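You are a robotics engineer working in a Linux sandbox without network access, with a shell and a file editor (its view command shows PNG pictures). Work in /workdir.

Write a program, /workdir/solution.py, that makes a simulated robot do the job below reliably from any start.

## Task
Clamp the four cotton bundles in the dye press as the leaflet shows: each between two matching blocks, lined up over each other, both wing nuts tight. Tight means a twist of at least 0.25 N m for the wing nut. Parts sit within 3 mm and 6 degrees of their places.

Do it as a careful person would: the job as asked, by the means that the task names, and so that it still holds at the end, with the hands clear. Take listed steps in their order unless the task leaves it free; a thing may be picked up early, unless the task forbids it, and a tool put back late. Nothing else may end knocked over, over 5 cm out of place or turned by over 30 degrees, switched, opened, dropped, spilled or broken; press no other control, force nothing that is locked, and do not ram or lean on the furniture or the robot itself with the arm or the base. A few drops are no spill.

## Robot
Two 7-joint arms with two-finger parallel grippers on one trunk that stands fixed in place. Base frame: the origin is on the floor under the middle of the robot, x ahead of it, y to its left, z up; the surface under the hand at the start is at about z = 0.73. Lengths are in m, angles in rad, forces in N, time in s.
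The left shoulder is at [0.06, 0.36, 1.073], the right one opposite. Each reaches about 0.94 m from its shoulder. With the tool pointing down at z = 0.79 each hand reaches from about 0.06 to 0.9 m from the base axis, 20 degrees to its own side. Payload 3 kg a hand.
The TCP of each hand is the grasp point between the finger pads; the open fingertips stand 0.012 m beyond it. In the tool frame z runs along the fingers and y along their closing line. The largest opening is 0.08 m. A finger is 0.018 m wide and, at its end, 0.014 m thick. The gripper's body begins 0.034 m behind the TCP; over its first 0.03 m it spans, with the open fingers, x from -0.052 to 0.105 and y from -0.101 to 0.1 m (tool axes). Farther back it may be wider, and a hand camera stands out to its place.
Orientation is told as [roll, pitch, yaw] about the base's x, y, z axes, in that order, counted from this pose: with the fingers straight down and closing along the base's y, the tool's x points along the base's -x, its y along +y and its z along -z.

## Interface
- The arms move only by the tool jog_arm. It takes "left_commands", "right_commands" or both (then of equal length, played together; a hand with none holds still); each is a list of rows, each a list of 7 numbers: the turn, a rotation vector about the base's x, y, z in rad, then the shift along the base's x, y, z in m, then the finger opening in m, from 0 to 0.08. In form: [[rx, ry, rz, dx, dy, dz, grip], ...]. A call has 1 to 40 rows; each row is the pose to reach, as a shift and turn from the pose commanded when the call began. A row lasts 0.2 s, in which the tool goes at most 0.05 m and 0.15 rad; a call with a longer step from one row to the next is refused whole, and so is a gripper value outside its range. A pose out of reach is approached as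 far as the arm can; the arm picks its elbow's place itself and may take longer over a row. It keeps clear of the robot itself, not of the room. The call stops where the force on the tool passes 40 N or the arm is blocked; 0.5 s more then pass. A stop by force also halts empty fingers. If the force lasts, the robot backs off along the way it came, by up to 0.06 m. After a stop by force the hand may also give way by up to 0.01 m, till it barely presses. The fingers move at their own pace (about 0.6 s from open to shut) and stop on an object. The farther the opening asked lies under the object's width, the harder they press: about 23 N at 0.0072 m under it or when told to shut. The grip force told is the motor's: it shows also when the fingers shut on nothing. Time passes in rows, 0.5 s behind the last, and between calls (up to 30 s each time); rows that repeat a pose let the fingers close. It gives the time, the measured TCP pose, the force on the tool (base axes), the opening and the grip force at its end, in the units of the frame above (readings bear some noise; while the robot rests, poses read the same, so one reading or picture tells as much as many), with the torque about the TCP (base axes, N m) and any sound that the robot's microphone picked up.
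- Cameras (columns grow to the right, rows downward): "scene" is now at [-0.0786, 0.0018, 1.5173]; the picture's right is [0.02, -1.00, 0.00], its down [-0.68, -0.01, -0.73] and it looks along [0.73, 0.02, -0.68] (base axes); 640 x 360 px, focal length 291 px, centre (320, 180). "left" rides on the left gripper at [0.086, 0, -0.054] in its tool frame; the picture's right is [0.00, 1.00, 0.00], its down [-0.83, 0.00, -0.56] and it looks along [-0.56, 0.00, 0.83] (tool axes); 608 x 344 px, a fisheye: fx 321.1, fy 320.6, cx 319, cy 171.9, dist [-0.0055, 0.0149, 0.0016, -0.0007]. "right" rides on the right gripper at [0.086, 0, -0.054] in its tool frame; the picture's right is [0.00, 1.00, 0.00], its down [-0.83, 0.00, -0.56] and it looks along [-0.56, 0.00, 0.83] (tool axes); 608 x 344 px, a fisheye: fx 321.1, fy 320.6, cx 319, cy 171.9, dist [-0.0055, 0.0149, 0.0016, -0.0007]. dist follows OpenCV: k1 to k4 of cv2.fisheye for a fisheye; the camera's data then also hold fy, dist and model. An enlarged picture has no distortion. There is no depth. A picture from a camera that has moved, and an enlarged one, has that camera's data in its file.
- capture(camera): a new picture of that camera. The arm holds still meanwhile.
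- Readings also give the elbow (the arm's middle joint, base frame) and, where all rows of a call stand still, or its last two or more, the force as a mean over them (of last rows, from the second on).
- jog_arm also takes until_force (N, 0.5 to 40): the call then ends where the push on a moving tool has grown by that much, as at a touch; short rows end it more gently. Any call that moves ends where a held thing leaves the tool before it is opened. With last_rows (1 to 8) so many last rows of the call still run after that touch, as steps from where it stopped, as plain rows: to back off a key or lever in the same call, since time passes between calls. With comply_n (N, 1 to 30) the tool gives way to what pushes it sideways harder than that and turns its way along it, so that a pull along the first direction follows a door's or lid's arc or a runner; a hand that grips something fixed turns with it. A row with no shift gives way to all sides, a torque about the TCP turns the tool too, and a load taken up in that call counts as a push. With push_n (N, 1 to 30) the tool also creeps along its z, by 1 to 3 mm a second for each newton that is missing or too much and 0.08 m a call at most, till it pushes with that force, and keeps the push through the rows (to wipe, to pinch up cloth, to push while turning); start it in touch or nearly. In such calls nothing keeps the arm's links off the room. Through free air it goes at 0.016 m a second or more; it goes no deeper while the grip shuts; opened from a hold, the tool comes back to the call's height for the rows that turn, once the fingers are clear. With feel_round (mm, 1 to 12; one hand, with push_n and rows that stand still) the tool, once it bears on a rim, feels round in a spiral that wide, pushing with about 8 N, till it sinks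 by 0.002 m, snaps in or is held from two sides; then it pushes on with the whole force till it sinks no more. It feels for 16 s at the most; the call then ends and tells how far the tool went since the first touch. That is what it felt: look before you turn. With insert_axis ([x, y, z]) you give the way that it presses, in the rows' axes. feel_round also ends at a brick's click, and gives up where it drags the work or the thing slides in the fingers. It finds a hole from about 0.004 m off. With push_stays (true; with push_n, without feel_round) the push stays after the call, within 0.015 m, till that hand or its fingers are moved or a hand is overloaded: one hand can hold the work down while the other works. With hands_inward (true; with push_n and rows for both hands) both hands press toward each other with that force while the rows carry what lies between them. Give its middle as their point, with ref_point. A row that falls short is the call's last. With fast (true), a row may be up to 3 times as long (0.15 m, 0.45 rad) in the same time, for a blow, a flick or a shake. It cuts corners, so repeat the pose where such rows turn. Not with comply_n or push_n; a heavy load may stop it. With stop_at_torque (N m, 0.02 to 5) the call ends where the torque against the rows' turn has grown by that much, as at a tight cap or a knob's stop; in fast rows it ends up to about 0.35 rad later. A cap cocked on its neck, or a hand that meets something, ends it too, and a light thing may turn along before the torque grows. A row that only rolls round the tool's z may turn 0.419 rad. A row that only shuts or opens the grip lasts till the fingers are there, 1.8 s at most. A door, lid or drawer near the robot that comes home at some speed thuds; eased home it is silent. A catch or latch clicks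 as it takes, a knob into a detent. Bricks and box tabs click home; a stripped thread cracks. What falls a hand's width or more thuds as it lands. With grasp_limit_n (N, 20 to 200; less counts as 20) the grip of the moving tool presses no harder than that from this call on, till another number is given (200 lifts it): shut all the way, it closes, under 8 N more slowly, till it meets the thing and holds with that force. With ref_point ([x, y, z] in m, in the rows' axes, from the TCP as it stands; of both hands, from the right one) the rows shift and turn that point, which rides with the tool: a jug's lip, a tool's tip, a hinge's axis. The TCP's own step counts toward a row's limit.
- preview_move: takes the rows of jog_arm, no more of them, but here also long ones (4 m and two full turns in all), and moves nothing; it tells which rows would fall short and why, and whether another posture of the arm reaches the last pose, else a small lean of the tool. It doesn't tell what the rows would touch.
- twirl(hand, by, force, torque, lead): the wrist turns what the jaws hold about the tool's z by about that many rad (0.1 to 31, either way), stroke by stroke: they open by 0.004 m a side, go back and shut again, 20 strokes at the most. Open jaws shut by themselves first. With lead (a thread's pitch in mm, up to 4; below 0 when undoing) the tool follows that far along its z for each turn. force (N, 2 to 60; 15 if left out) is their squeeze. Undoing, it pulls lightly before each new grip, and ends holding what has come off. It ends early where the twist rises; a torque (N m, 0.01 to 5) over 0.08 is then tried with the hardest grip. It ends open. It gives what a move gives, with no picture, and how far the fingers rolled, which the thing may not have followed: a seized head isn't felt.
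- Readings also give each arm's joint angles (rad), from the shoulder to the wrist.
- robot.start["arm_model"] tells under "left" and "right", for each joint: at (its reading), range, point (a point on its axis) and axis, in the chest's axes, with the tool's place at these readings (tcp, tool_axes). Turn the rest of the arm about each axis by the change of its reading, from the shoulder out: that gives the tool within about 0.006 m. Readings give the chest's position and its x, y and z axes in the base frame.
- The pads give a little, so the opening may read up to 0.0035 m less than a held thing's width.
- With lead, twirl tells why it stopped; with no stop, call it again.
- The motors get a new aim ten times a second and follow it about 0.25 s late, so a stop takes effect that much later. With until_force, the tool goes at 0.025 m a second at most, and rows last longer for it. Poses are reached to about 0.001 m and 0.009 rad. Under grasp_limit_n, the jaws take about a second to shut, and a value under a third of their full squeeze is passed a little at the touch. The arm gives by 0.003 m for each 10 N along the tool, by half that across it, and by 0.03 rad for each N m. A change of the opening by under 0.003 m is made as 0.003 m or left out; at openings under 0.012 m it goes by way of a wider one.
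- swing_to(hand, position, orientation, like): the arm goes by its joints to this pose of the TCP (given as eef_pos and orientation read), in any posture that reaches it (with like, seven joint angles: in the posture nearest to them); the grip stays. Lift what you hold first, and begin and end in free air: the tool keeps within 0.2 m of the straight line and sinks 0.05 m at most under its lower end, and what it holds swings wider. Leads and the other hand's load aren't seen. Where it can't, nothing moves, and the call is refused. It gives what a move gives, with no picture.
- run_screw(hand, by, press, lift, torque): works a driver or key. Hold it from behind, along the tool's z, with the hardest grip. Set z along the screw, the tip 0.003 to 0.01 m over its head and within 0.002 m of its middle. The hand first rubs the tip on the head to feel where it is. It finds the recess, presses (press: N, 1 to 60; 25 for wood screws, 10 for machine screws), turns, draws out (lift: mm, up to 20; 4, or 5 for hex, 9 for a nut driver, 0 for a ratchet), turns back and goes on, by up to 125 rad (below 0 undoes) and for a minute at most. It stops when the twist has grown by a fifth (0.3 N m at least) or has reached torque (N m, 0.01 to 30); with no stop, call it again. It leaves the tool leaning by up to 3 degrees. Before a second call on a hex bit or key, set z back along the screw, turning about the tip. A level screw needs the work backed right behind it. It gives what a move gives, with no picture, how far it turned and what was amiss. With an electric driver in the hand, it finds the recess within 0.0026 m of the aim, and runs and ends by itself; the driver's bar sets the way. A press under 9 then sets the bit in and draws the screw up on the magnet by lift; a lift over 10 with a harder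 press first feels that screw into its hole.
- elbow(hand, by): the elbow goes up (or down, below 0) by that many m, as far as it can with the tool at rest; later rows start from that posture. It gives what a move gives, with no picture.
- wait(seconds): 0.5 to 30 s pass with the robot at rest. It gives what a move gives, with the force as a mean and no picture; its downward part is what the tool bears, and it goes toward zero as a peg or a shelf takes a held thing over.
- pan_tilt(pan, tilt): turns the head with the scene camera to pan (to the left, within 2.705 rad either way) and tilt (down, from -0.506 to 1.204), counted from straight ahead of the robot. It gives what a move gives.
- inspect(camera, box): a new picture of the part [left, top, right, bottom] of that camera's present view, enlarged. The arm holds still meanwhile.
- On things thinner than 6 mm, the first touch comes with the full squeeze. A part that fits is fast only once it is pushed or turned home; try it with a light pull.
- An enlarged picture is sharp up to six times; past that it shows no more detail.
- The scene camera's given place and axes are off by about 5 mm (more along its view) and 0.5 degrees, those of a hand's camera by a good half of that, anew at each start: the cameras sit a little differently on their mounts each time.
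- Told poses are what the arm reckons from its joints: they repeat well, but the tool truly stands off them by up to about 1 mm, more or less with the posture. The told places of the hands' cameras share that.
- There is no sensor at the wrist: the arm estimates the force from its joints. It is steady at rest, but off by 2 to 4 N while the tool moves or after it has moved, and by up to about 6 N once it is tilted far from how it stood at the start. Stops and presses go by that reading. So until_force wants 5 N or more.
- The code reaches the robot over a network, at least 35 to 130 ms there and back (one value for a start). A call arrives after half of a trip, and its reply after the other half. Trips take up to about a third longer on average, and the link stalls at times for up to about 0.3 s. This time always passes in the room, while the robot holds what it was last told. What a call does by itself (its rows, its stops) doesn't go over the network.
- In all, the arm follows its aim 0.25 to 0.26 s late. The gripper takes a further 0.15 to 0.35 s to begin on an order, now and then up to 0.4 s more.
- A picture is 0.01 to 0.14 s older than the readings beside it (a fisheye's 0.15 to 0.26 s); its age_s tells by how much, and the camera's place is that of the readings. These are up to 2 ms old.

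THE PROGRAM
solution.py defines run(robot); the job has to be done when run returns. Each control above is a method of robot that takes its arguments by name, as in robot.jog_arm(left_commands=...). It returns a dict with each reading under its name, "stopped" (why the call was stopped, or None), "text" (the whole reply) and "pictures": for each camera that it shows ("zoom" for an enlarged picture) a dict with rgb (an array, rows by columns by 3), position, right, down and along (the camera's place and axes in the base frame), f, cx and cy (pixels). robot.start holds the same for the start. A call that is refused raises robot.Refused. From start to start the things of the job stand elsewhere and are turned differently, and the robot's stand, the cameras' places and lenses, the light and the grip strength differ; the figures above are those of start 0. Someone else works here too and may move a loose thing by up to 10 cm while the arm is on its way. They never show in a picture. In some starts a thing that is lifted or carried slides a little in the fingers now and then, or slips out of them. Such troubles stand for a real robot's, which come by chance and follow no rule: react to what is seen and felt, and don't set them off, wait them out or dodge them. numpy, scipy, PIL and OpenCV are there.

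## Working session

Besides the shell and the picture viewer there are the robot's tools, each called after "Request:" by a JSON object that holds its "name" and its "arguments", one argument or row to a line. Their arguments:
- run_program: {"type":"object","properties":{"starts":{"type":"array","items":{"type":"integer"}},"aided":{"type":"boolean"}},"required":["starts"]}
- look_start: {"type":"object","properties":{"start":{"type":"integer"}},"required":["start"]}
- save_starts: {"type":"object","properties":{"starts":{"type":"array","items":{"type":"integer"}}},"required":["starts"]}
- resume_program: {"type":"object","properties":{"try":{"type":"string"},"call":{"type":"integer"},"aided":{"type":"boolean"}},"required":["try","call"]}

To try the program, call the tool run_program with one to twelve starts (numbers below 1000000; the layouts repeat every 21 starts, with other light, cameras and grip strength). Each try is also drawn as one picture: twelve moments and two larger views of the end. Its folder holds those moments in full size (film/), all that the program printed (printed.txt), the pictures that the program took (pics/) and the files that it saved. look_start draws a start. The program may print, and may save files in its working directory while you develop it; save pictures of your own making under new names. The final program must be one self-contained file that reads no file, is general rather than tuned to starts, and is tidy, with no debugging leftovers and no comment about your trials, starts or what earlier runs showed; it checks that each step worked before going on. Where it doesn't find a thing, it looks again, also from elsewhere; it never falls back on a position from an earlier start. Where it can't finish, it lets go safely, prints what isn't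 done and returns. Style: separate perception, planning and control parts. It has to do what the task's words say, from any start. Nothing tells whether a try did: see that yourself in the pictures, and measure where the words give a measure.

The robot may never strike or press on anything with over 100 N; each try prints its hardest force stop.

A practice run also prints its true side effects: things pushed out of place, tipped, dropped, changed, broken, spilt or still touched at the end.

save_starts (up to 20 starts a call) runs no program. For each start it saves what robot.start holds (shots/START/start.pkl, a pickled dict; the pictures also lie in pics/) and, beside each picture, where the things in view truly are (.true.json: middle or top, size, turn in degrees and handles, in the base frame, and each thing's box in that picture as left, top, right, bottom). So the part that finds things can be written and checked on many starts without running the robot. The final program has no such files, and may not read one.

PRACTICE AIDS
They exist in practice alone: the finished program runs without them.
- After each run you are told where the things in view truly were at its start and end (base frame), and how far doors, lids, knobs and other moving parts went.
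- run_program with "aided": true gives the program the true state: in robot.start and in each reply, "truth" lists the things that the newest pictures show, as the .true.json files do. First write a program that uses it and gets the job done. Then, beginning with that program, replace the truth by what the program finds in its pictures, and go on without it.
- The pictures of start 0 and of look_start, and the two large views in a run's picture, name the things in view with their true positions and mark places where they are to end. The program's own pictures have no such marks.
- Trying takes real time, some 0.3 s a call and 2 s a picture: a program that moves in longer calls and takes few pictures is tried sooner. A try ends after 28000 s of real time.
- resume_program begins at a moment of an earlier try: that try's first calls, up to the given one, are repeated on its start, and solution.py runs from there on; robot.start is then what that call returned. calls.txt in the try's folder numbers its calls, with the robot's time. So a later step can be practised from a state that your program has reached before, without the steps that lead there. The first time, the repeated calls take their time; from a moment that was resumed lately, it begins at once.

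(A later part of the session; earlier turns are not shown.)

```bash
cd /workdir && ls -la /tmp/src_pre_tri /tmp/src_v3 && ls -la --time-style=full-iso runs/085_start2023 runs/085_start2027 runs/085_start2030 | grep -v state_ && cat dev/t_drop.py && cat dev/rec.py && cat build.sh
```

```text
/tmp/src_pre_tri:
total 140
drwxr-xr-x  2 agent agent  4096 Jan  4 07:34 .
drwxrwxrwt 14 root  root   4096 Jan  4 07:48 ..
-rw-r--r--  1 agent agent  9063 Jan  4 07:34 00_head.py
-rw-r--r--  1 agent agent 14450 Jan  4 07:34 10_parts.py
-rw-r--r--  1 agent agent 36095 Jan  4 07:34 20_perception.py
-rw-r--r--  1 agent agent 33801 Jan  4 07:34 30_planning.py
-rw-r--r--  1 agent agent  7698 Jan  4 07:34 40_control.py
-rw-r--r--  1 agent agent 21384 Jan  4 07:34 50_job.py

/tmp/src_v3:
total 140
drwxr-xr-x  2 agent agent  4096 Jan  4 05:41 .
drwxrwxrwt 14 root  root   4096 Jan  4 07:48 ..
-rw-r--r--  1 agent agent  9063 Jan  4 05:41 00_head.py
-rw-r--r--  1 agent agent 14450 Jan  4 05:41 10_parts.py
-rw-r--r--  1 agent agent 35873 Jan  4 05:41 20_perception.py
-rw-r--r--  1 agent agent 33419 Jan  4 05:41 30_planning.py
-rw-r--r--  1 agent agent  7698 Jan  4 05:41 40_control.py
-rw-r--r--  1 agent agent 21200 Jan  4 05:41 50_job.py
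runs/085_start2023:
total 70636
drwxr-xr-x   4 agent agent     4096 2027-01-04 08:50:35.699779773 +0000 .
drwxr-xr-x 218 agent agent    12288 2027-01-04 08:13:33.619673544 +0000 ..
-rw-r--r--   1 agent agent     9597 1970-01-01 00:00:00.000000000 +0000 calls.txt
drwxr-xr-x   2 agent agent     4096 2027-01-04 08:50:33.299779658 +0000 film
-rw-r--r--   1 agent agent  1487200 1970-01-01 00:00:00.000000000 +0000 film.png
-rw-r--r--   1 agent agent    10721 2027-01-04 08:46:01.671766673 +0000 log.txt
drwxr-xr-x   2 agent agent    12288 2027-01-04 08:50:12.227778651 +0000 pics
-rw-r--r--   1 agent agent        0 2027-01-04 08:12:48.447671384 +0000 printed.txt
-rw-r--r--   1 agent agent 70502800 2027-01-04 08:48:00.899772373 +0000 rec.pkl
-rw-r--r--   1 agent agent   131334 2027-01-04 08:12:48.159166272 +0000 solution.py

runs/085_start2027:
total 87056
drwxr-xr-x   4 agent agent     4096 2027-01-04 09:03:27.963816692 +0000 .
drwxr-xr-x 218 agent agent    12288 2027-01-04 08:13:33.619673544 +0000 ..
-rw-r--r--   1 agent agent     9525 1970-01-01 00:00:00.000000000 +0000 calls.txt
drwxr-xr-x   2 agent agent     4096 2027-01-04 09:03:24.963816549 +0000 film
-rw-r--r--   1 agent agent  1503052 1970-01-01 00:00:00.000000000 +0000 film.png
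-rw-r--r--   1 agent agent    10627 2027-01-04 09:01:06.239809917 +0000 log.txt
drwxr-xr-x   2 agent agent    16384 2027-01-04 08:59:59.823806742 +0000 pics
-rw-r--r--   1 agent agent        0 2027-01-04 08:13:33.231673525 +0000 printed.txt
-rw-r--r--   1 agent agent 87332810 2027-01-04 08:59:59.991806750 +0000 rec.pkl
-rw-r--r--   1 agent agent   131334 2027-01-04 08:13:32.874910713 +0000 solution.py

runs/085_start2030:
total 166180
drwxr-xr-x   4 agent agent      4096 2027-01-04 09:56:46.203969588 +0000 .
drwxr-xr-x 218 agent agent     12288 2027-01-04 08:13:33.619673544 +0000 ..
-rw-r--r--   1 agent agent     13802 1970-01-01 00:00:00.000000000 +0000 calls.txt
drwxr-xr-x   2 agent agent      4096 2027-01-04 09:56:42.391969406 +0000 film
-rw-r--r--   1 agent agent   1519915 1970-01-01 00:00:00.000000000 +0000 film.png
-rw-r--r--   1 agent agent     16656 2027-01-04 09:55:47.463966780 +0000 log.txt
drwxr-xr-x   2 agent agent     20480 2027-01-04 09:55:39.095966380 +0000 pics
-rw-r--r--   1 agent agent        54 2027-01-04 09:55:56.107967193 +0000 printed.txt
-rw-r--r--   1 agent agent 168299597 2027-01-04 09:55:56.107967193 +0000 rec.pkl
-rw-r--r--   1 agent agent    131334 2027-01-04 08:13:31.910810527 +0000 solution.py
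# fault injection: the fingers open a little at a random row of a carry
DROP_P=0.4; MOST_SETBACKS=7; RNG=None; DROPS=[0]
_print=print
def print(*a,**k):
    if not str(a[0]).startswith('Looking'): _print(*a,**k)
_follow=Arm.follow
def follow(s,poses,**o):
    global RNG
    if RNG is None: RNG=np.random.default_rng(int(s.link.robot.start['pictures']['scene']['rgb'].sum())%99991)
    L=s.load
    if L is None or o: return _follow(s,poses,**o)
    if not hasattr(L,'fuse'):
        n=len(job.bench.stack); p=DROP_P*(1.4 if L.kind in (NUT,WASHER) else 1)*(DROPS[1:].count(n)<2)
        L.fuse=999 if RNG.random()>p else int(RNG.integers(1,8)) if RNG.random()<0.65 else int(RNG.integers(8,19))
    if L.fuse>=len(poses):
        L.fuse-=len(poses); return _follow(s,poses)
    k,start=L.fuse,s.aim; part=(poses+[poses[-1]]*4)[:k+4]; w=min(0.08,s.width+0.007); L.fuse=999
    if norm(turn_of(part[-1]@inv(start)))>2.9: return _follow(s,poses)
    rows=[[*map(float,np.r_[turn_of(f@inv(start)),f[:3,3]-start[:3,3]]),w if i>=k else 0] for i,f in enumerate(part)]
    st=s.link.call('jog_arm',**{s.hand+'_commands':rows})['stopped']; s.aim=s.tool if st else part[-1]
    DROPS.append(len(job.bench.stack)); log('DROP',L.kind.name,np.round(part[k][:3,3]*1000),'in press',np.round(apply(inv(job.bench.press),part[k][:3,3])*1000))
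    s.grip(0)
    return 'injected drop'
Arm.follow=follow
_main=main
def main(robot):
    try: _main(robot)
    finally: print('drops',len(DROPS)-1)


# ---- dev: recorder
import pickle, time, traceback, gzip
FROM=None; STOP=lambda job:False; job=None
class Halt(BaseException): pass
class Rec:
    def __init__(s, robot):
        s.r=robot; s.start=robot.start; s.Refused=robot.Refused; s.n=0; s.f=open('rec.pkl','wb'); pickle.dump(dict(robot.start),s.f); s.truth=robot.start.get('truth')
    def __getattr__(s,name):
        def f(**kw):
            s.n+=1
            try: r=getattr(s.r,name)(**kw)
            except s.Refused as e:
                pickle.dump((name,kw,str(e)),s.f); raise
            o=dict(r)
            o['pictures']={c:{**p,'rgb':cv2.imencode('.png',p['rgb'],[cv2.IMWRITE_PNG_COMPRESSION,1])[1]} for c,p in r['pictures'].items()}
            pickle.dump((name,kw,o),s.f); s.f.flush()
            if r.get('truth'): s.truth=r['truth']
            x=[l for l in r.get('text','').split('\n') if 'sound' in l.lower() or 'heard' in l.lower()]
            if r.get('stopped') or x: log('stop',str(r.get('stopped'))[:160],*x)
            return r
        return f
def main(robot):
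    global job
    job=restore(robot,FROM) if FROM else Fitter(robot)
    try: print('UNDONE',work(job)[:1],len(job.bench.stack))
    except Halt: print('halted at',len(job.bench.stack))
    else: job.clear_hands()
LOGF=None
def run(robot):
    global LOGF
    LOGF=open('log.txt','w')
    try: main(Rec(robot))
    except Exception: print(traceback.format_exc()[-900:]); raise SystemExit(1)
    finally: print('cpu %d'%time.process_time())
def _f(v):
    if isinstance(v,(float,np.floating)): return '%.1f'%(v*1000) if abs(v)<0.05 else '%.2f'%v
    if isinstance(v,np.ndarray): return '['+' '.join('%.1f'%x for x in v.ravel())+']'
    P=lambda T:'(%.3f %.3f %.3f y%d t%d)'%(*T[:3,3],np.degrees(yaw_of(T)),np.degrees(tilt_of(T)))
    if isinstance(v,Transfer): return f"{'MOUNT %d'%STEPS.index(v.step) if v.step else 'MOVE'} {v.part.kind.name} {v.take.hand} g{v.part.kind.grips.index(v.take.grip)} {P(v.take.pose)}->{P(v.put.pose)}"
    if isinstance(v,(Drag,Sweep)): return f'{type(v).__name__.upper()} {v.part.kind.name} {v.hand} {P(v.path[0]@DOWN)}->{P(v.path[-1]@DOWN)}'
    if isinstance(v,Walk): return f'WALK {P(v.goal)} '+' '.join('%d:%.3f,%.2f,%.3f'%(s.end,s.first_pull,s.yaw,s.last_pull) for s in v.strides)
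    return str(v)[:200]
def log(*a):
    if a[0]=='STATE':
        save(a[1])
        if STOP(a[1]): raise Halt()
        return
    if len(a)==3 and isinstance(a[1],Fit):
        f,e=a[1],a[2]; a=(a[0],'%.2f/%d'%(f.support,f.shown),(f.pose-e)[:3,3]*1000,np.degrees(turn_of(f.pose@inv(e))))
    print('%d'%(job.link.robot.n if job else 0),' '.join(_f(v) for v in a),file=LOGF,flush=True)
def dump_state(job):
    b=job.bench; P=lambda ps:[(p.kind.name,p.pose) for p in ps]
    return dict(mat=b.mat,press=b.press,stack=[STEPS.index(s) for s in b.stack],loose=P(b.loose),offs=job.link.offsets,corr=job.eyes.corrections,mounts=job.eyes.mounts,
        lenses={c:{**l,'rgb':np.zeros(l['rgb'].shape,np.uint8)} for c,l in job.eyes.lenses.items()},
        arms={h:(a.aim,a.opening) for h,a in job.arms.items()})
KINDS=BLOCKS+(BOARD,BAR,BUNDLE,WASHER,NUT)
def save(job):
    pickle.dump(dump_state(job),gzip.open('state_%d.pkl'%job.link.robot.n,'wb'))
def restore(robot,path):
    d=pickle.load(gzip.open(path,'rb')); K={k.name:k for k in KINDS}; P=lambda ps:[Part(K[n],T) for n,T in ps]
    robot.start=dict(robot.start); robot.start['pictures']=d['lenses']
    job=Fitter(robot); job.bench=Bench(d['mat'],d['press'],[STEPS[i] for i in d['stack']],P(d['loose']))
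    job.eyes.corrections,job.eyes.mounts,job.link.offsets=d['corr'],d['mounts'],d['offs']; job.eyes.are_calibrated=True
    for h,(aim,op) in d['arms'].items():
        a=job.arms[h]; a.aim,a.opening=aim,op
        if norm((a.aim-a.tool)[:3,3])>0.0015: a.aim=a.tool
    return job

Arm.force=property(lambda s:np.array(s.link.readings[s.hand+"_contact_force"]))
#!/bin/bash
cd /workdir
if [ -n "$1" ]; then cat src/*.py dev/rec.py "$@" > solution.py; else cat src/*.py | grep -v '^ *log(' > solution.py; fi
python3 -c "import solution"
```

```bash
cd /workdir && cat src/50_job.py
```

```text
# ======================================================================================
# The job
# ======================================================================================

NUDGES = [(0, 0, 0), (0, 0, 0), (0.0012, 0, 0), (-0.0012, 0, 0), (0, 0.0012, 0), (0, -0.0012, 0)]
THREAD_PUSH = 8.0
NUT_OPENING = 0.05
TIGHT = 0.37  # N m: well over the twist asked
STALL = 0.58  # N m with the wrist's own friction: under what would turn the press on the mat
JUST_CLEAR = 0.0006  # a nut's height over its seat
MOST_SETBACKS, MOST_ACTIONS = 8, 30  # for one step of the leaflet


class Worker:
    """The robot at the bench: it moves its hands about and keeps track of where things are."""

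    def __init__(self, robot):
        self.link = Link(robot)
        self.eyes = Eyes(self.link)
        self.arms = {hand: Arm(self.link, hand) for hand in HANDS}
        self.bench = Bench()

    def travel(self, hand, tool, opening=None):
        """Bring a hand to the pose over whatever is in the way, with the other one parked."""
        arm = self.arms[hand]
        for other in self.arms.values():
            if other is not arm or (arm.elbow_is_aside and not arm.load):
                other.park()
        arm.opening = arm.opening if opening is None else opening
        waypoints = route(hand, arm.aim, tool, max(arm.width, arm.opening), arm.load, self.bench.surroundings())
        self.approach(arm, *waypoints)
        arm.steady()
        return arm

    def approach(self, arm, *waypoints):
        """Go through free air; a pose that the arm fails to get to is remembered."""
        try:
            arm.move(*waypoints, step=0.045 if tilt_of(waypoints[-1] @ DOWN) < 0.3 else 0.02)
        except Trouble:
            if arm.load is None or arm.is_holding:
                self.bench.snags.append(waypoints[-1])
            raise

    def clear_hands(self):
        """Put back what is held, let go and park both arms."""
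        self.link.come_to_rest()
        for arm in self.arms.values():
            if arm.load and arm.is_holding:
                with suppress(Trouble):
                    self.travel(arm.hand, raised(arm.load.taken_at, HOVER))
                    arm.feel(raised(arm.load.taken_at, 0.001))
            arm.load = None
            if arm.is_holding:
                arm.grip(arm.width + SPARE_OPENING + 0.003)
        for arm in self.arms.values():
            arm.park()

    def take_stock(self):
        """Find out where everything is, and whether the uppermost parts in the press are still in place."""
        self.clear_hands()
        if not self.eyes.are_calibrated:
            self.get_bearings()
            self.seek_missing(may_be_piled=False)
            return
        view = self.review_press()
        self.seek_missing()  # first, as a part that has fallen on the press hides others
        missing = self.bench.missing
        check_tops(view, self.bench, 0.0005)
        if self.bench.missing != missing:
            self.seek_missing()

    def get_bearings(self):
        """Find the mat and the press, and calibrate all cameras on them."""
        mat = self.eyes.sight_mat()
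        self.bench = Bench(mat.place)
        self.seek_missing(may_be_piled=False)
        if self.bench.press is None:
            raise Trouble("the press isn't in view")
        self.clear_hands()
        sights, pads = [self.eyes.sight_press("scene", self.bench.press)], []
        press = sights[0].place
        for hand in HANDS:
            for turn in (1.2, -0.4):
                self.travel(hand, lookout(hand, press[:3, 3], turn), MAX_OPENING)
                sights.append(self.eyes.sight_press(hand, press))
            pads.append(self.eyes.sight_pads(hand))
        either_way = [[sight.turned(yaw) for sight in sights] for yaw in (0, np.pi)]
        sights = max(either_way, key=lambda way: sum(sight.fit.support for sight in way))
        self.bench = Bench(*self.eyes.calibrate([mat, *sights, *pads]))

    def review_press(self):
        """Measure anew where the press stands; gives a view of it."""
        bench = self.bench
        hand = min(HANDS, key=lambda hand: norm((self.arms[hand].aim - bench.press)[:3, 3]))
        self.travel(hand, lookout(hand, bench.press[:3, 3], -0.4, height=0.38), MAX_OPENING)
        bench.press = find_press(self.eyes.look_at(hand, bench.press_body, margin=0.08), bench)
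        view = self.eyes.look_at(hand, bench.press_body)
        bench.press = follow_press(view, bench)
        return view

    def seek_missing(self, may_be_piled=True):
        """Survey the bench with the scene camera, then with the hands' cameras while something is missing.

        One view doesn't tell how high a part lies that may have fallen on something; that takes two.
        """
        bench, wanted = self.bench, self.bench.missing
        self.clear_hands()
        views = self.eyes.survey("scene", bench, [] if may_be_piled else None)
        for turn, hand, aside in product((0, 1.4, 2.6), HANDS[::-1], (0.06, 0.33)):
            if not bench.missing or (BASE in wanted and BASE not in bench.missing):
                return
            log("missing", [kind.name for kind in bench.missing])
            spot = apply(bench.mat, (0.04 * (turn - 1.4), aside * SIDE[hand], 0))
            self.travel(hand, lookout(hand, spot, turn), MAX_OPENING)
            new = self.eyes.survey(hand, bench, views if may_be_piled else None)
            if bench.missing and may_be_piled and aside < 0.1:
                new.append(self.eyes.look_at(hand, bench.press_body))
                for stray in filter(None, (turn and find_stray(new[-1], views, kind, bench) for kind in bench.missing)):
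                    bench.add(stray)
            views += new


class Mover(Worker):
    """Picks parts up and moves them, and the press, about the bench."""

    def take(self, transfer):
        hold, kind, bench = transfer.take, transfer.part.kind, self.bench
        lift = clearing_height(transfer.part, bench.press)
        arm = self.travel(hold.hand, raised(hold.tool, max(lift, viewing_height(kind))), hold.opening)
        bench.loose.remove(transfer.part)
        part = Part(kind, hold.pose)
        part.pose = find_again(self.eyes.look_at(arm.hand, part.body), part, bench.bodies())
        tool = unrolled(part.pose) @ hold.grip.tool
        self.approach(arm, tool @ pose((0, 0, -kind.height - 0.003)))
        arm.feel(tool, creep=0)
        bite = FINGER_TIP - apply(inv(arm.tool) @ part.pose, UP * kind.height)[2]
        if norm((arm.tool - tool)[:3, 3]) > 0.003 and (kind is NUT or is_on_side(part.pose) or bite < 0.006):
            bench.snags.append(tool)
            bench.loose.append(part)
            raise Trouble(f"the fingers met something beside the {kind.name}")
        arm.seize(hold.grip.width, kind.name)
        view = self.eyes.look_at(arm.hand, part.body)
        part.pose = find_again(view, part, bench.bodies()[:1], 0.003)
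        seeming = find_again(view, part, bench.bodies()[:1], 0.001, [UNSURE])
        arm.load = Load(kind, inv(view.tool) @ part.pose, inv(view.tool) @ seeming, tool)
        arm.move(raised(arm.aim, lift), step=0.02)
        return arm

    def relocate(self, transfer):
        put, kind = transfer.put, transfer.part.kind
        arm = self.take(transfer)
        self.travel(arm.hand, raised(put.tool, HOVER))
        follow_load(self.eyes.look_at_load(arm), arm.load)
        sag = Part(kind, put.pose).bottom - Part(kind, put.tool @ arm.load.pose).bottom
        arm.move(raised(put.tool, sag + 0.02))
        arm.feel(raised(put.tool, sag))
        arm.release(put.opening, viewing_height(kind))
        part = Part(kind, settled(put.pose, self.bench.mat))
        view = self.eyes.look_at(arm.hand, part.body, margin=0.025)
        yaws = 0.4 * np.arange(-3, 4) if kind is NUT else (0,)  # a nut spins as it tips upright
        part.pose = find_again(view, part, self.bench.bodies(), 0.02, yaws=yaws)
        self.bench.loose.append(part)

    def drag(self, drag):
        part = drag.part
        arm = self.travel(drag.hand, raised(drag.path[0], HOVER), 0)
        self.bench.loose.remove(part)
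        seen = find_again(self.eyes.look_at(arm.hand, part.body), part, self.bench.bodies())
        path = [seen @ inv(part.pose) @ tool for tool in drag.path]
        self.approach(arm, raised(path[0], 2 * HOOK_DEPTH))
        arm.move(path[0], step=0.003)
        log("pressing", arm.force, (arm.tool - arm.aim)[:3, 3] * 1000)
        arm.move(*path[1:], step=0.008)
        log("dragged", arm.force, (arm.tool - arm.aim)[:3, 3] * 1000)
        arm.move(raised(arm.aim, HOVER))
        self.seek_missing()

    def sweep(self, sweep):
        start, end = sweep.path[0], sweep.path[-1]
        arm = self.travel(sweep.hand, raised(start, HOVER), 0)
        self.bench.loose.remove(sweep.part)
        if not arm.feel(start):
            arm.feel(end, force=12, creep=0)
        log("swept", arm.force, (arm.tool - end)[:3, 3] * 1000)
        arm.move(raised(arm.aim, HOVER), step=0.02)
        self.seek_missing()

    def walk(self, walk):
        for stride in walk.strides:
            plan = stride.tool_path(self.bench.press, self.bench.stack)
            if plan is None:
                break
            hand, path = plan
            arm = self.travel(hand, raised(path[0], 0.06), ROD_OPENING)
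            arm.move(path[0], step=0.02)
            arm.seize(2 * ROD_RADIUS, "rod")
            arm.move(raised(path[0], 0.01), step=0.004)
            log("lifted", arm.force, (arm.tool - arm.aim)[:3, 3] * 1000)
            arm.move(*[raised(frame, 0.01) for frame in path], step=0.01, turn_step=0.05)
            log("swung", arm.force, (arm.tool - arm.aim)[:3, 3] * 1000)
            arm.move(path[-1], step=0.004)
            arm.release(ROD_OPENING, 0.06)
            self.bench.press = stride.poses(self.bench.press)[-1]
            if stride is not walk.strides[-1]:
                self.review_press()
        self.take_stock()


class Fitter(Mover):
    """Fits the parts into the press."""

    def mount(self, transfer, slack):
        """Fit a part; with more slack, the parts count as in place a little farther off."""
        step, bench, hand = transfer.step, self.bench, transfer.take.hand
        place = inv(bench.press) @ transfer.put.pose
        if step.kind in PLANKS:  # once it is held, it hides the press from the hand's camera
            self.travel(hand, raised(transfer.put.tool, entry_height(step) + 0.06), MAX_OPENING)
            view = self.eyes.look_at(hand, bench.press_body)
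            bench.press = follow_press(view, bench)
            self.check_under(step, view, slack)
        arm = self.take(transfer)
        insert = self.start_nut if step.kind is NUT else self.lower
        if not any(insert(arm, step, self.line_up(arm, step, place, slack) @ pose(nudge) @ place) for nudge in NUDGES):
            raise Trouble(f"the {step.kind.name} doesn't go into its place")
        arm.release(transfer.put.opening, viewing_height(step.kind))
        bench.stack.append(step)
        if step.kind is NUT:
            self.see_nut(arm, step)
            return
        view = self.eyes.look_at(hand, *(bench.placed(top).body for top in bench.tops), margin=0.02)
        check_tops(view, bench, slack)
        if step not in bench.stack and step.kind in bench.missing:
            raise Trouble(f"the {step.kind.name} didn't stay in its place")

    def check_under(self, step, view, slack, hiders=()):
        count = len(self.bench.stack)
        check_tops(view, self.bench, slack + 0.0005, hiders)
        if len(self.bench.stack) < count:
            raise Trouble(f"what the {step.kind.name} is to lie on has been moved")

    def line_up(self, arm, step, place, slack):
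        """Bring the load over its place and check what it will cover; gives the pose of the press to aim by."""
        bench, load = self.bench, arm.load
        lift = clearing_height(bench.placed(step), bench.press)
        self.travel(arm.hand, load.tool_for(bench.press @ place, lift))
        view = self.eyes.look_at_load(arm, bench.press_body)
        follow_load(view, load)
        held, hand = Part(load.kind, view.tool @ load.pose), (hand_shape(arm.width), view.tool)
        if step.kind in PLANKS:  # only the scene camera shows well where its holes are along the press
            view = self.eyes.look_at("scene", bench.press_body, held.body)
            view.shift(bench.press @ inv(follow_press(view, bench, hiders=[held.body, hand])))
            miss = inv(bench.press) @ (held.pose - find_again(view, held, [hand], 0.005))
            press, slack = bench.press @ pose((miss[0, 3], 0, 0)), slack + 0.0003
        else:
            press = bench.press = follow_press(view, bench, hiders=[held.body])
        if step.kind is not BUNDLE:  # the block under a bundle is kept in place by its pocket
            self.check_under(step, view, slack, [held.body, hand])
        if landmark_of(step) is None:
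            return press
        arm.move(load.tool_for(press @ place, min(lift, entry_height(step) + 0.012)))
        view = self.eyes.look_at_load(arm, (load.kind.shape, raised(press @ place, entry_height(step) - 0.01)))
        follow_load(view, load)
        return follow_press(view, bench, landmark_of(step), [(load.kind.shape, view.tool @ load.pose)])

    def height_over(self, arm, goal):
        return (arm.tool @ arm.load.pose - goal)[2, 3]

    def lower(self, arm, step, goal):
        """Lower the load to the goal; gives whether it got there."""
        load = arm.load
        arm.move(load.tool_for(goal, entry_height(step) + 0.003))
        if step.kind in PLANKS:  # a rod's tip would tilt it in the fingers before any force is felt
            touched = arm.feel(load.tool_for(goal, entry_height(step) - 0.008), creep=0.011)
            if follow_load(self.eyes.look_at_load(arm), load) or touched:
                return False
        arm.feel(load.tool_for(goal, -0.0008), creep=0.009)
        log("lowered", self.height_over(arm, goal), arm.force)
        if self.height_over(arm, goal) > 0.002:
            follow_load(self.eyes.look_at_load(arm), load)
        return self.height_over(arm, goal) < 0.0025

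    def start_nut(self, arm, step, seat):
        """Set the held nut on its rod and turn it under a push; gives whether it went on."""
        tip = raised(seat, entry_height(step))
        axis = tip[:3, 3]
        arm.move(arm.load.tool_for(tip, 0.004))
        arm.move(swung(arm.aim, axis, middle_yaw(arm.hand, axis) + 2.6 - yaw_and_lean(arm.hand, arm.aim)[0]))
        arm.feel(raised(arm.aim, -0.012), force=5, creep=0.012)
        log("nut set", self.height_over(arm, tip), arm.force)
        arm.turn(-5.2, axis, THREAD_PUSH)
        log("nut turned", self.height_over(arm, tip), arm.force, arm.torque)
        if self.height_over(arm, tip) > -0.0035:
            follow_load(self.eyes.look_at_load(arm), arm.load)
        if self.height_over(arm, tip) < -0.0035:
            return True
        arm.turn(5.2, axis)
        return False

    def see_nut(self, arm, step):
        """The pose of the nut of that step; one that has come off is missing from then on."""
        seat = self.bench.placed(step)
        nut = find_nut(self.eyes.look_at(arm.hand, seat.body, margin=0.015), seat.pose)
        if nut is None:
            self.bench.stack.remove(step)
            raise Trouble("the wing nut isn't on its rod")
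        return levelled(nut)

    def visit_nut(self, step):
        """Bring the open fingers over a nut; gives the arm and the nut's pose."""
        bench = self.bench
        axis = bench.placed(step).pose[:3, 3]
        hand = nearer_hand(axis)
        arm = self.travel(hand, tool_pose(axis + UP * 0.06, bearing(hand, axis)), NUT_OPENING)
        bench.press = follow_press(self.eyes.look_at(hand, bench.press_body), bench)
        nut = self.see_nut(arm, step)
        arm.move(raised(plan_stroke(hand, nut)[0], 0.03))
        return arm, nut

    def reach_hub(self, arm, nut, angle):
        """Set the open fingers around a nut's hub; gives how much of the clockwise angle they can turn from there."""
        start, angle = plan_stroke(arm.hand, nut, angle)
        arm.move(pose((start - arm.aim)[:3, 3]) @ arm.aim)
        arm.turn(yaw_and_lean(arm.hand, start)[0] - yaw_and_lean(arm.hand, arm.aim)[0])
        arm.steady()
        return angle

    def push_on(self, arm, nut):
        """Turn a nut under a push, for it to take the thread."""
        angle = self.reach_hub(arm, nut, np.pi)
        arm.seize(2 * HUB_RADIUS, NUT.name)
        arm.turn(-angle, push=THREAD_PUSH)
        arm.grip(NUT_OPENING)

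    def screw_down(self, step, height=-np.inf):
        """Turn a nut down in half turns, to that height over its seat or till it resists."""
        arm, nut = self.visit_nut(step)
        seat, last_seen = self.bench.placed(step).pose[2, 3], nut
        for count in range(1, 31):
            angle = min(np.pi, 2 * np.pi * (nut[2, 3] - seat - height) / THREAD_PITCH)
            if angle < 0.2:
                break
            angle = self.reach_hub(arm, nut, angle)
            log("wind", arm.hand, "%.2f %.2f" % ((nut[2, 3] - seat) * 1000, angle))
            if arm.wind(angle, STALL):
                self.bench.clamping.append(step)
                break
            nut = screwed(nut, angle)
            if count % 3 == 0:
                seen = self.see_nut(arm, step)
                if seen[2, 3] > last_seen[2, 3] - 0.0006:
                    if seen[2, 3] - seat > 0.004:
                        self.push_on(arm, seen)
                    nut = seen = self.see_nut(arm, step)
                nut, last_seen = pose((*nut[:2, 3], (nut + seen)[2, 3] / 2), yaw_of(seen)), seen
        else:
            raise Trouble("the wing nut doesn't run down its thread")
        arm.move(raised(arm.aim, HOVER))

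    def is_tight(self, step):
        """Try a nut in small steps; its twist is what falls away as the fingers open."""
        arm, nut = self.visit_nut(step)
        self.reach_hub(arm, nut, 1.0)
        idle = arm.torque
        arm.seize(2 * HUB_RADIUS, NUT.name)
        for angle in (0.24, 0.09, 0.09, 0.12, 0.12, 0.12):
            arm.turn(-angle)
            log("twist", "%.2f" % (arm.torque - idle))
            if arm.torque - idle > 1.2 * TIGHT:
                break
        torque = arm.torque
        arm.grip(NUT_OPENING)
        twist = torque - (idle + arm.torque) / 2
        log("withstood", "%.2f" % twist)
        arm.move(raised(arm.aim, HOVER))
        return twist > TIGHT

    def tighten(self):
        """Bring one nut just over its washer, clamp with the other one and then with the first, and try both.

        The bar has to come down level and the clamping has to be brisk: a pile that is held only lightly creeps away.
        """
        bench, nuts = self.bench, [step for step in STEPS if step.kind is NUT]
        if not bench.clamping:
            self.screw_down(nuts[1], JUST_CLEAR)
        for _ in range(5):
            for step in nuts:
                if step not in bench.clamping:
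                    self.screw_down(step)
            bench.clamping = [step for step in nuts if self.is_tight(step)]
            if bench.clamping == nuts:
                return
        raise Trouble("the wing nuts don't get tight")

    def sees_all_bundles(self):
        self.clear_hands()
        return shows_all_bundles(self.eyes.look_at("scene", self.bench.press_body), self.bench)


def work(fitter):
    """Work through the leaflet; after a trouble, look again and go on. Gives what isn't done."""
    setbacks, actions, mounts = Counter(), Counter(), Counter()
    is_sure = False
    while True:
        stage = len(fitter.bench.stack)
        actions[stage] += 1
        if setbacks[stage] > MOST_SETBACKS or actions[stage] > MOST_ACTIONS:
            return [f"fitting a {step.kind.name}" for step in fitter.bench.to_do] + ["tightening the wing nuts"]
        try:
            if not is_sure:
                fitter.take_stock()
                is_sure = True
            log("STATE", fitter)
            if not fitter.bench.to_do:
                fitter.tighten()
                return [] if fitter.sees_all_bundles() else ["clamping a bundle that has left the press"]
            action = next_action(fitter.bench)
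            log("ACTION", action)
            if action is None:
                fitter.bench.loose.clear()
                raise Trouble(f"no way to get the {fitter.bench.to_do[0].kind.name} to its place")
            if isinstance(action, Walk):
                fitter.walk(action)
            elif isinstance(action, Drag):
                fitter.drag(action)
            elif isinstance(action, Sweep):
                fitter.sweep(action)
            elif action.step is None:
                fitter.relocate(action)
            else:
                mounts[action.step] += 1
                fitter.mount(action, slack=0.0003 * (mounts[action.step] - 1))
            is_sure = not (isinstance(action, Transfer) and action.part.is_piled)  # it may have hidden something
        except (Trouble, ValueError, IndexError, cv2.error) as trouble:  # the errors: a view with nothing to measure
            print(f"Looking again: {trouble}")
            log("TROUBLE", trouble, "" if isinstance(trouble, Trouble) else traceback.format_exc()[-200:])
            setbacks[stage] += 1
            is_sure = False


def run(robot):
    fitter = Fitter(robot)
    try:
        undone = work(fitter)
    finally:
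        with suppress(Trouble):
            fitter.clear_hands()
    if undone:
        print(f"Not done: {', '.join(undone)}.")
    else:
        print("Done: the bundles are clamped and both wing nuts are tight.")
```

```bash
cd /workdir && sed -n 1,420p src/20_perception.py
```

```text
# ======================================================================================
# Perception
# ======================================================================================

def camera_pose(picture):
    axes = np.stack([picture["right"], picture["down"], picture["along"]], 1)
    return pose(picture["position"], turn=Rotation.from_matrix(axes).as_rotvec())


def sample(image, pixels):
    return cv2.remap(image, pixels.astype(np.float32), None, cv2.INTER_LINEAR,
                     borderMode=cv2.BORDER_REPLICATE)


class View:
    """A picture without distortion, its camera's pose and the bodies that stand before the lens."""

    def __init__(self, picture, frame, hiders=(), tool=None):
        self.repaint(cv2.GaussianBlur(picture["rgb"].astype(np.float32), (0, 0), 0.8))
        self.size = np.array(self.rgb.shape[1::-1])
        self.focal = picture["f"]
        self.centre = np.array([picture["cx"], picture["cy"]]) - 0.5
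        self.pose, self.eye = frame, frame[:3, 3]
        self.hiders, self.tool = list(hiders), tool

    def shift(self, change):
        self.pose = change @ self.pose
        self.eye = self.pose[:3, 3]

    def repaint(self, rgb):
        self.rgb, self._edge_maps, self._blurred = rgb, {}, {1: rgb}

    def project(self, points):
        local = (points - self.eye) @ self.pose[:3, :3]
        return self.centre + self.focal * local[..., :2] / np.maximum(local[..., 2:], 1e-3)

    def shows(self, points):
        pixels = self.project(points)
        return ((pixels > 3) & (pixels < self.size - 4)).all(-1)

    def along_rays(self, points, z):
        """Where the lines of sight through the points meet the level z."""
        rays = points - self.eye
        return self.eye + rays * (z - self.eye[2]) / np.minimum(rays[..., 2:], -1e-3)

    def on_level(self, pixels, z):
        return self.along_rays(apply(self.pose, with_z((pixels - self.centre) / self.focal, 1)), z)

    def pixel_size(self, points):
        return max(np.median((points - self.eye) @ self.pose[:3, 2]), 0.02) / self.focal

    def outline(self, shape, frame, hiders):
        """The edge samples of a body that show here: their indices, pixels and normals."""
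        shown = shape.visible(apply(inv(frame), self.eye))
        points = apply(frame, shape.points[shown])
        clear = self.shows(points)
        for other, place in self.hiders + list(hiders):
            back = inv(place)
            clear[clear] = ~other.hides(apply(back, points[clear]), apply(back, self.eye), 0.001)
        shown, points = shown[clear], points[clear]
        pixels = self.project(points)
        along = unit(self.project(points + 1e-4 * shape.tangents[shown] @ frame[:3, :3].T) - pixels)
        return shown, pixels, along[:, ::-1] * [-1, 1]

    def shows_share(self, shape, frame, hiders, share):
        """Whether enough of a body shows to measure it: that share of what would show with nothing before it."""
        at_most = len(shape.visible(apply(inv(frame), self.eye)))
        return len(self.outline(shape, frame, hiders)[0]) >= max(25, share * at_most)

    def edge_maps(self, shrink):
        """How clearly the shrunk picture has an edge at each pixel, for eight directions."""
        if shrink not in self._edge_maps:
            small = cv2.resize(self.rgb, None, fx=1 / shrink, fy=1 / shrink, interpolation=cv2.INTER_AREA)
            across, down = (cv2.Sobel(small, -1, *order, scale=1 / 8) for order in ((1, 0), (0, 1)))
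            light = cv2.blur(small.mean(2), (3, 3)) + 25
            slopes = np.array([norm(c * across + s * down, axis=2) / light
                               for c, s in heading(np.arange(8) * np.pi / 8).astype(np.float32)])
            slopes = np.maximum(slopes - np.roll(slopes, 4, 0), 0)
            self._edge_maps[shrink] = np.array([cv2.GaussianBlur(s / (s + 0.08), (0, 0), 0.7) for s in slopes])
        return self._edge_maps[shrink]

    def nearest_edges(self, pixels, normals, reach, coarse):
        """For each pixel the way along its normal to the likeliest edge; nan where there is none."""
        if coarse not in self._blurred:
            self._blurred[coarse] = cv2.GaussianBlur(self.rgb, (0, 0), 0.8 * np.sqrt(coarse ** 2 - 1))
        image, normals, reach = self._blurred[coarse], normals * coarse, max(2.5, reach / coarse)
        ways = np.arange(-np.ceil(reach) - 1.5, np.ceil(reach) + 1.6, 0.5)
        lines = pixels[:, None] + ways[:, None] * normals[:, None]
        sideways = (normals[:, ::-1] * [1, -1])[:, None]
        colours = sum(sample(image, lines + k * sideways) for k in (-2, -1, 0, 1, 2)) / 5
        slope = norm(colours[:, 4:] - colours[:, :-4], axis=2) / 2
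        before, here, after = slope[:, :-2], slope[:, 1:-1], slope[:, 2:]
        contrast = here / (colours[:, 3:-3].mean(2) + 25)
        merit = (contrast / (contrast + 0.08) * np.exp(-1.4 * (ways[3:-3] / reach) ** 2)
                 * ((here > before) & (here >= after) & (contrast > 0.025)))
        best = np.arange(len(pixels)), merit.argmax(1)
        fine = 0.25 * (before - after)[best] / np.minimum((before - 2 * here + after)[best], -1e-9)
        return np.where(merit[best] > 0, coarse * (ways[3:-3][best[1]] + fine), np.nan)


@dataclass
class Fit:
    """A body's pose, how many of its edge samples could show and how many lie on edges."""
    pose: np.ndarray
    shown: int
    met: int
    doubt: float = 0.0  # the share of the samples that is written off because the pose is an odd one

    @property
    def support(self):
        return self.met / max(self.shown, 25) - self.doubt

    @property
    def evidence(self):
        return self.met - (0.55 + self.doubt) * self.shown


def adjust(scene, spread, reaches, start=0.0):
    """Find the numbers for which the edges of a scene lie best on the edges in its pictures.

    scene(numbers) lists (view, shape, pose, hiders); spread tells how far from 0 each number may
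    be expected. Edges are sought within each of the reaches in turn. Gives the numbers and the fits.
    """
    spread = np.maximum(spread, 1e-7)
    numbers = np.zeros(len(spread)) + start
    for reach in reaches:
        matches = []
        for view, shape, frame, hiders in scene(numbers):
            shown, pixels, normals = view.outline(shape, frame, hiders)
            points, ways, size = shape.points[shown], np.zeros(0), 1.0
            if len(shown):
                size = view.pixel_size(apply(frame, points))
                ways = view.nearest_edges(pixels, normals, reach / size, max(1, int(shape.fuzz / size)))
            found = ~np.isnan(ways)
            targets = pixels[found] + ways[found, None] * normals[found]
            matches.append((points[found], targets, normals[found] / max(0.6, shape.fuzz / size), len(shown)))

        def misses(values):
            return [((view.project(apply(frame, points)) - targets) * normals).sum(1)
                    for (view, _, frame, _), (points, targets, normals, _) in zip(scene(values), matches)]

        miss = np.concatenate(misses(numbers))
        slopes = np.stack([np.concatenate(misses(numbers + 1e-6 * axis)) - miss
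                           for axis in np.eye(len(numbers))], 1) / 1e-6
        shares = np.concatenate([np.full(len(m[0]), min(1, 80 / max(m[3], 1))) for m in matches])
        change = np.zeros(len(numbers))
        for slack in np.geomspace(max(1.0, reach / 0.0004), 1, 6):
            weights = shares / (1 + ((miss + slopes @ change) / slack) ** 2)
            change = -np.linalg.solve(slopes.T @ (weights[:, None] * slopes) + np.diag(spread ** -2.0),
                                      slopes.T @ (weights * miss) + numbers / spread ** 2)
        numbers = numbers + change
    return numbers, [Fit(sight[2], match[3], int((np.abs(miss) < 2).sum()))
                     for sight, match, miss in zip(scene(numbers), matches, misses(numbers))]


def search(view, shape, guesses, span, hiders=(), axes=EYE[:2, :3]):
    """Slide each guessed pose over the span along two axes; gives them best first."""
    size = view.pixel_size(guesses[0][:3, 3])
    shrink = max(1, round(np.clip(0.0015, span / 13, span / 8) / size))
    maps = view.edge_maps(shrink)
    count = min(14, int(np.ceil(span / size / shrink)))
    shifts = grid(*[np.linspace(-span, span, 2 * count + 1)] * 2) @ axes
    ranked = []
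    for guess in guesses:
        shown, _, normals = view.outline(shape, guess, hiders)
        if len(shown) < 12:
            continue
        some = slice(None, None, 1 + len(shown) // 220)
        directions = np.round(np.arctan2(normals[some, 1], normals[some, 0]) * 8 / np.pi).astype(int) % 8
        pixels = view.project(apply(guess, shape.points[shown[some]]) + shifts[:, None])
        cells = np.clip((pixels + 0.5) / shrink, 0, np.array(maps.shape[:0:-1]) - 1).astype(int)
        scores = maps[directions, cells[..., 1], cells[..., 0]].mean(1)
        ranked.append((scores.max(), pose(shifts[scores.argmax()]) @ guess))
    return [frame for _, frame in sorted(ranked, key=lambda entry: -entry[0])]


# How far a pose may be off its guess: along x, y and z, then about them.
RESTING = (0.005, 0.005, 0, 0, 0, 0.2)
STEADY = (0.0005, 0.0005, 0.0003, 0, 0, 0.001)
PUSHED = (0.001, 0.001, 0.0003, 0, 0, 0.01)
LYING = (0.005, 0.005, 0, 0.1, 0.1, 0.2)
ASKEW = (0.005, 0.005, 0.0001, 0.01, 0.01, 0.2)
UNSURE = (0.005, 0.005, 0.003, 0.1, 0.1, 0.2)
ON_THREAD = (0.0002, 0.0002, 0.005, 0.02, 0.02, 0.2)
UNCALIBRATED = (0.01, 0.01, 0.005, 0.01, 0.01, 0.05)


def freedom(frame):
    """The spread of the pose of a part that rests like that."""
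    return RESTING if tilt_of(frame) < 0.01 else LYING if is_on_side(frame) else UNSURE


def refine(view, shape, start, reach, spread=RESTING, hiders=()):
    """The fit of a body whose edges are all within reach of where the start pose puts them."""
    spin = np.r_[0, 0, 0, start[:3, 2]] * shape.is_round

    def scene(change):
        return [(view, shape, moved(start, change - spin * (spin @ change)), hiders)]

    return adjust(scene, spread, (reach, 0.0015, 0.001, 0.0006))[1][0]


def locate(view, shape, guesses, span, spread=RESTING, hiders=(), axes=EYE[:2, :3], tries=2):
    """The best fit of a body near one of the guessed poses."""
    fits = []
    for start in search(view, shape, guesses, span, hiders, axes)[:tries]:
        fits.append(refine(view, shape, start, np.clip(span / 5, 0.0015, max(0.0024, span / 8)), spread, hiders))
        if fits[-1].support < 0.85:
            fits += [refine(view, shape, nearer, 0.001, spread, hiders)
                     for nearer in search(view, shape, [start], span / 4, hiders, axes)]
    return max(fits, key=lambda fit: fit.support, default=Fit(guesses[0], 100, 0))


def tints(rgb):
    """Log ratios of red and blue to green, which shade leaves much as they are, and log green."""
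    logs = np.log(rgb + 6)
    return np.stack([logs[..., 0] - logs[..., 1], logs[..., 2] - logs[..., 1], logs[..., 1]], -1)


def find_mat(view):
    """The pose of the green mat, its x pointing away from the robot; None if it isn't in view."""
    tint = tints(view.rgb)
    tint -= np.median(tint, axis=(0, 1))  # takes out the colour cast
    best, least_error = None, 0.25
    for limit in (0.22, 0.32, 0.12, 0.42):
        green = ((tint[..., 0] < -limit) & (tint[..., 1] < 0.45)).astype(np.uint8)
        green = cv2.morphologyEx(green, cv2.MORPH_OPEN, np.ones((2, 2), np.uint8))
        count, labels, stats, _ = cv2.connectedComponentsWithStats(green, connectivity=4)
        if count < 2:
            continue
        pixels = np.argwhere(labels == 1 + stats[1:, cv2.CC_STAT_AREA].argmax())[:, ::-1]
        middle, sides, angle = cv2.minAreaRect(view.on_level(pixels, MAT_Z)[:, :2].astype(np.float32))
        error = np.abs(np.sort(sides) / MAT_SIZE - 1).max()
        if error < least_error:
            yaw = wrap(np.radians(angle + 90 * (sides[0] > sides[1])), np.pi)
            best, least_error = pose((*middle, MAT_Z), yaw), error
    return best


def greenness(view, mat):
    """A grey picture of how much greener than the table things are: the mat's top has the only long edges in it."""
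    around = apply(mat, MAT.points * [1.15, 1.05, 1])
    table = np.median(sample(view.rgb, view.project(around[None])), axis=(0, 1))
    return np.dstack([3 * np.maximum(0, view.rgb[..., 1] * table[0] / table[1] - view.rgb[..., 0])] * 3)


def resting_poses(kind, spot, bench):
    """The heights and tilts that a part may have about a spot: on the table, on a ledge or across its edge."""
    reach = min(kind.radius, 0.03)
    if past_mat(bench.mat, spot) > reach - 0.012:
        yield pose(UP * TABLE_Z)
    ledges = [(apply(bench.mat, with_z(rectangle(*MAT_SIZE), 0))[:, :2], TABLE_Z, MAT_THICKNESS)]
    if bench.press is not None:
        ledges += [(part.footprint, MAT_Z, part.kind.height)
                   for part in [bench.base, *bench.loose] if part.kind is not NUT]
    for outline, floor, height in ledges:
        overs = ((spot[:2] - outline) * outward(outline)).sum(1)
        hinge = np.cross(UP, with_z(outward(outline)[overs.argmax()], 0))
        if overs.max() < 0.008:
            yield pose(UP * (floor + height))
        for past in (0.15 * reach, 0.6 * reach) if -0.014 < overs.max() < reach + 0.006 else ():
            tilt = np.arcsin(min(0.8, height / (reach + past)))
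            yield pose(UP * (floor + reach * np.sin(tilt)), turn=tilt * hinge)


def attitudes(kind, axis=0.0):
    """The ways in which a part may lie on a level, each at all its yaws; a long part lies along the axis."""
    if kind.radius > 0.1:
        return [swivelled(EYE, axis + np.add.outer((0, np.pi)[:3 - kind.folds], np.arange(-2, 3) * 0.02).ravel())]
    ways = [swivelled(EYE, [0] if kind.shape.is_round else np.arange(0, 2 * np.pi / kind.folds - 0.01, np.pi / 18))]
    if kind.lying is not None:
        ways += [[pose(yaw=yaw) @ kind.lying @ pose(yaw=roll) for yaw in np.arange(30) * np.pi / 15]
                 for roll in (NUT_ROLLS if kind is NUT else [0])]
    if kind is NUT:
        ways.append([pose(yaw=yaw) @ ON_WINGS for yaw in np.arange(30) * np.pi / 15])
    return ways


def propped(kind, axis):
    """The poses of a part that leans on something in any way, with its lowest point at the origin's level."""
    turns, flats = np.arange(12) * np.pi / 6, attitudes(kind, axis)[0]
    tilts = np.arange(1, 4) * min(0.25, 0.009 / kind.radius) if kind.lying is None else turns[1:7]
    for tilt, yaw, flat in product(tilts, turns, flats[::len(tilts) // 2]):
        part = Part(kind, pose(turn=with_z(tilt * heading(yaw), 0)) @ flat)
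        yield pose(-with_z(part.middle[:2], part.bottom)) @ part.pose


@dataclass
class Blob:
    middle: np.ndarray
    radius: float  # of the largest disc that it holds
    length: float  # of its core
    axis: float
    is_behind: bool  # the mat


class Clutter:
    """A map, on and around the mat, of what a view shows to be neither mat nor table."""

    CELL = 0.001
    LOW, HIGH = -WORK_SIZE / 2, WORK_SIZE / 2 + [0.08, 0]

    def __init__(self, view, mat):
        self.view, self.mat = view, mat
        axes = [np.arange(low, high, self.CELL) for low, high in zip(self.LOW, self.HIGH)]
        local = grid(*axes).reshape(len(axes[0]), -1, 2)
        points = apply(mat, with_z(local, 0))
        tint = tints(sample(view.rgb, view.project(points)))
        outside, shown = box_gap(local, MAT_SIZE / 2), view.shows(points)
        on_mat, on_table = shown & (outside < -0.003), shown & (outside > 0.012)
        green = np.median(tint[on_mat], axis=0)
        self.mask = (on_mat & ((tint[..., 0] > green[0] + 0.27) | (tint[..., 2] < green[2] - 1))).astype(np.uint8)
        if on_table.any():
            change = tint - np.median(tint[on_table], axis=0)
            self.mask |= on_table & ((norm(change[..., :2], axis=-1) > 0.12) | (change[..., 2] < -0.9))
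        self.mask |= ~(on_mat | on_table) & cv2.morphologyEx(self.mask, cv2.MORPH_CLOSE, np.ones((19, 19), np.uint8))
        self.mask = cv2.morphologyEx(self.mask, cv2.MORPH_CLOSE, np.ones((3, 3), np.uint8))
        _, labels, stats, _ = cv2.connectedComponentsWithStats(1 - self.mask, connectivity=4)
        self.mask[(stats[:, cv2.CC_STAT_AREA] * self.CELL ** 2 < 0.002)[labels]] = 1
        self.whole = self.mask.copy()
        self.judged = on_mat
        for body in view.hiders:
            self.erase(body, 0.012)

    def cells(self, points):
        local = apply(inv(self.mat), self.view.along_rays(points, MAT_Z))[..., :2]
        return np.clip((local - self.LOW) / self.CELL, -9999, 9999)[..., ::-1].round().astype(np.int32)

    def silhouette(self, body):
        shape, frame = body
        image = np.zeros_like(self.mask)
        for corners in shape.corners:
            cv2.fillConvexPoly(image, cv2.convexHull(self.cells(apply(frame, corners))), 1)
        return image

    def bears_out(self, part):
        """Whether the map is filled where the part would show against the mat; against the table it may not be."""
        inside = (self.silhouette(part.body) > 0) & self.judged
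        return not inside.any() or self.whole[inside].mean() > (0.15 if part.kind in (WASHER, NUT) else 0.7)

    def erase(self, body, margin=0.004):
        size = 2 * round(margin / self.CELL) + 1
        self.mask[cv2.dilate(self.silhouette(body), np.ones((size, size), np.uint8)) > 0] = 0

    def blobs(self):
        """What is left on the map, thickest first; the caller erases what it makes out."""
        for _ in range(60):
            depth = cv2.distanceTransform(np.pad(self.mask, 1), cv2.DIST_L2, 5)[1:-1, 1:-1]
            peak = np.unravel_index(depth.argmax(), depth.shape)
            radius = float(depth[peak])
            if radius * self.CELL < 0.0025:
                return
            labels = cv2.connectedComponents((depth > 0.72 * radius).astype(np.uint8))[1]
            core = labels == labels[peak]
            points = apply(self.mat, with_z(np.argwhere(core) * self.CELL + self.LOW, 0))
            middle = points.mean(0)
            axis = np.linalg.svd((points - middle).T @ (points - middle))[0][:, 0]
            is_behind = apply(inv(self.mat), middle)[0] > MAT_SIZE[0] / 2 + 0.012
            yield Blob(middle, radius * self.CELL, np.ptp(points @ axis), np.arctan2(axis[1], axis[0]), is_behind)
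            if self.mask[peak]:
                self.mask[cv2.distanceTransform((~core).astype(np.uint8), cv2.DIST_L2, 5) < radius] = 0


def likely_kinds(blob):
    """Behind the mat only planks are sought: the leaflet there is full of small pictures of parts."""
    if blob.length > 0.13:
        return (BASE,) if blob.radius > 0.042 else PLANKS if blob.radius > 0.022 else ()
    if blob.is_behind:
        return ()
    sizes = (((BUNDLE,), 0.023, 0.05), (BLOCKS, 0.014, 0.034), ((WASHER,), 0.003, 0.02), ((NUT,), 0, 0.016))
    return [kind for kinds, least, most in sizes if least < blob.radius < most for kind in kinds]


def is_found(kind, fit):
    return fit.support > (0.6 if kind is BUNDLE else 0.68)


def is_evident(kind, fit):
    """Whether a fit is good enough for a part that could have been anywhere."""
    least = {BASE: 0.65, BUNDLE: 0.68, NUT: 0.72, WASHER: 0.8}.get(kind, 0.75)
    return (fit.support > least and fit.shown > (70 if kind is NUT else 35)
            and (kind.lying is not None or tilt_of(fit.pose) < 1.1))


def best_evident(kind, fits):
    return max((fit for fit in fits if is_evident(kind, fit)), key=lambda fit: fit.evidence, default=None)


def fit_blob(view, blob, kind, bench, enough):
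    """The fits of that kind of part to a blob; leaning ones too, unless another has enough support."""
    def has_fit(support):
        return any(is_evident(kind, fit) and fit.support > support for fit in fits)

    fits, hiders = [], bench.bodies()[:1]
    spot = at_height(pose(view.along_rays(blob.middle, MAT_Z + kind.height / 2)), MAT_Z)
    for rest in resting_poses(kind, spot[:3, 3], bench):
        rest[:2, 3] = view.along_rays(blob.middle, rest[2, 3] + kind.height / 2)[:2]
        for turns in attitudes(kind, blob.axis):
            fit = locate(view, kind.shape, [rest @ turn for turn in turns], 0.014, freedom(rest @ turns[0]), hiders)
            if kind is BASE:  # it is sought before the cameras are calibrated
                sight = sight_of("", view, kind.shape, fit.pose)
                fit = replace(sight.fit, pose=sight.place)
            fits.append(replace(fit, doubt=0.08 * (tilt_of(rest) > 0 or rest[2, 3] > MAT_Z + 0.001)))
        if has_fit(0.9):
            break
    if not has_fit(enough):
        rough = search(view, kind.shape, [spot @ frame for frame in propped(kind, blob.axis)], 0.024)[:10]
        turns = grid(*[(-1, 0, 1)] * 3) * min(0.18, 0.004 / kind.radius)
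        guesses = [moved(frame, (0, 0, 0, *turn)) for frame in rough for turn in turns]
        for start in search(view, kind.shape, guesses, 0.005)[:6] if guesses else ():
            fits.append(replace(refine(view, kind.shape, start, 0.0015, UNSURE, hiders), doubt=0.12))
    return fits


def joint_fit(views, shape, start, spread, hiders):
    """The fit of a body in several views at once; it counts for less where most of the body is hidden."""
    each = adjust(lambda change: [(view, shape, moved(start, change), hiders) for view in views],
                  spread, (0.003, 0.002, 0.0015, 0.001, 0.0006))[1]
    at_most = sum(len(shape.visible(apply(inv(start), view.eye))) for view in views)
    shown = max(round(0.45 * at_most), sum(fit.shown for fit in each))
```

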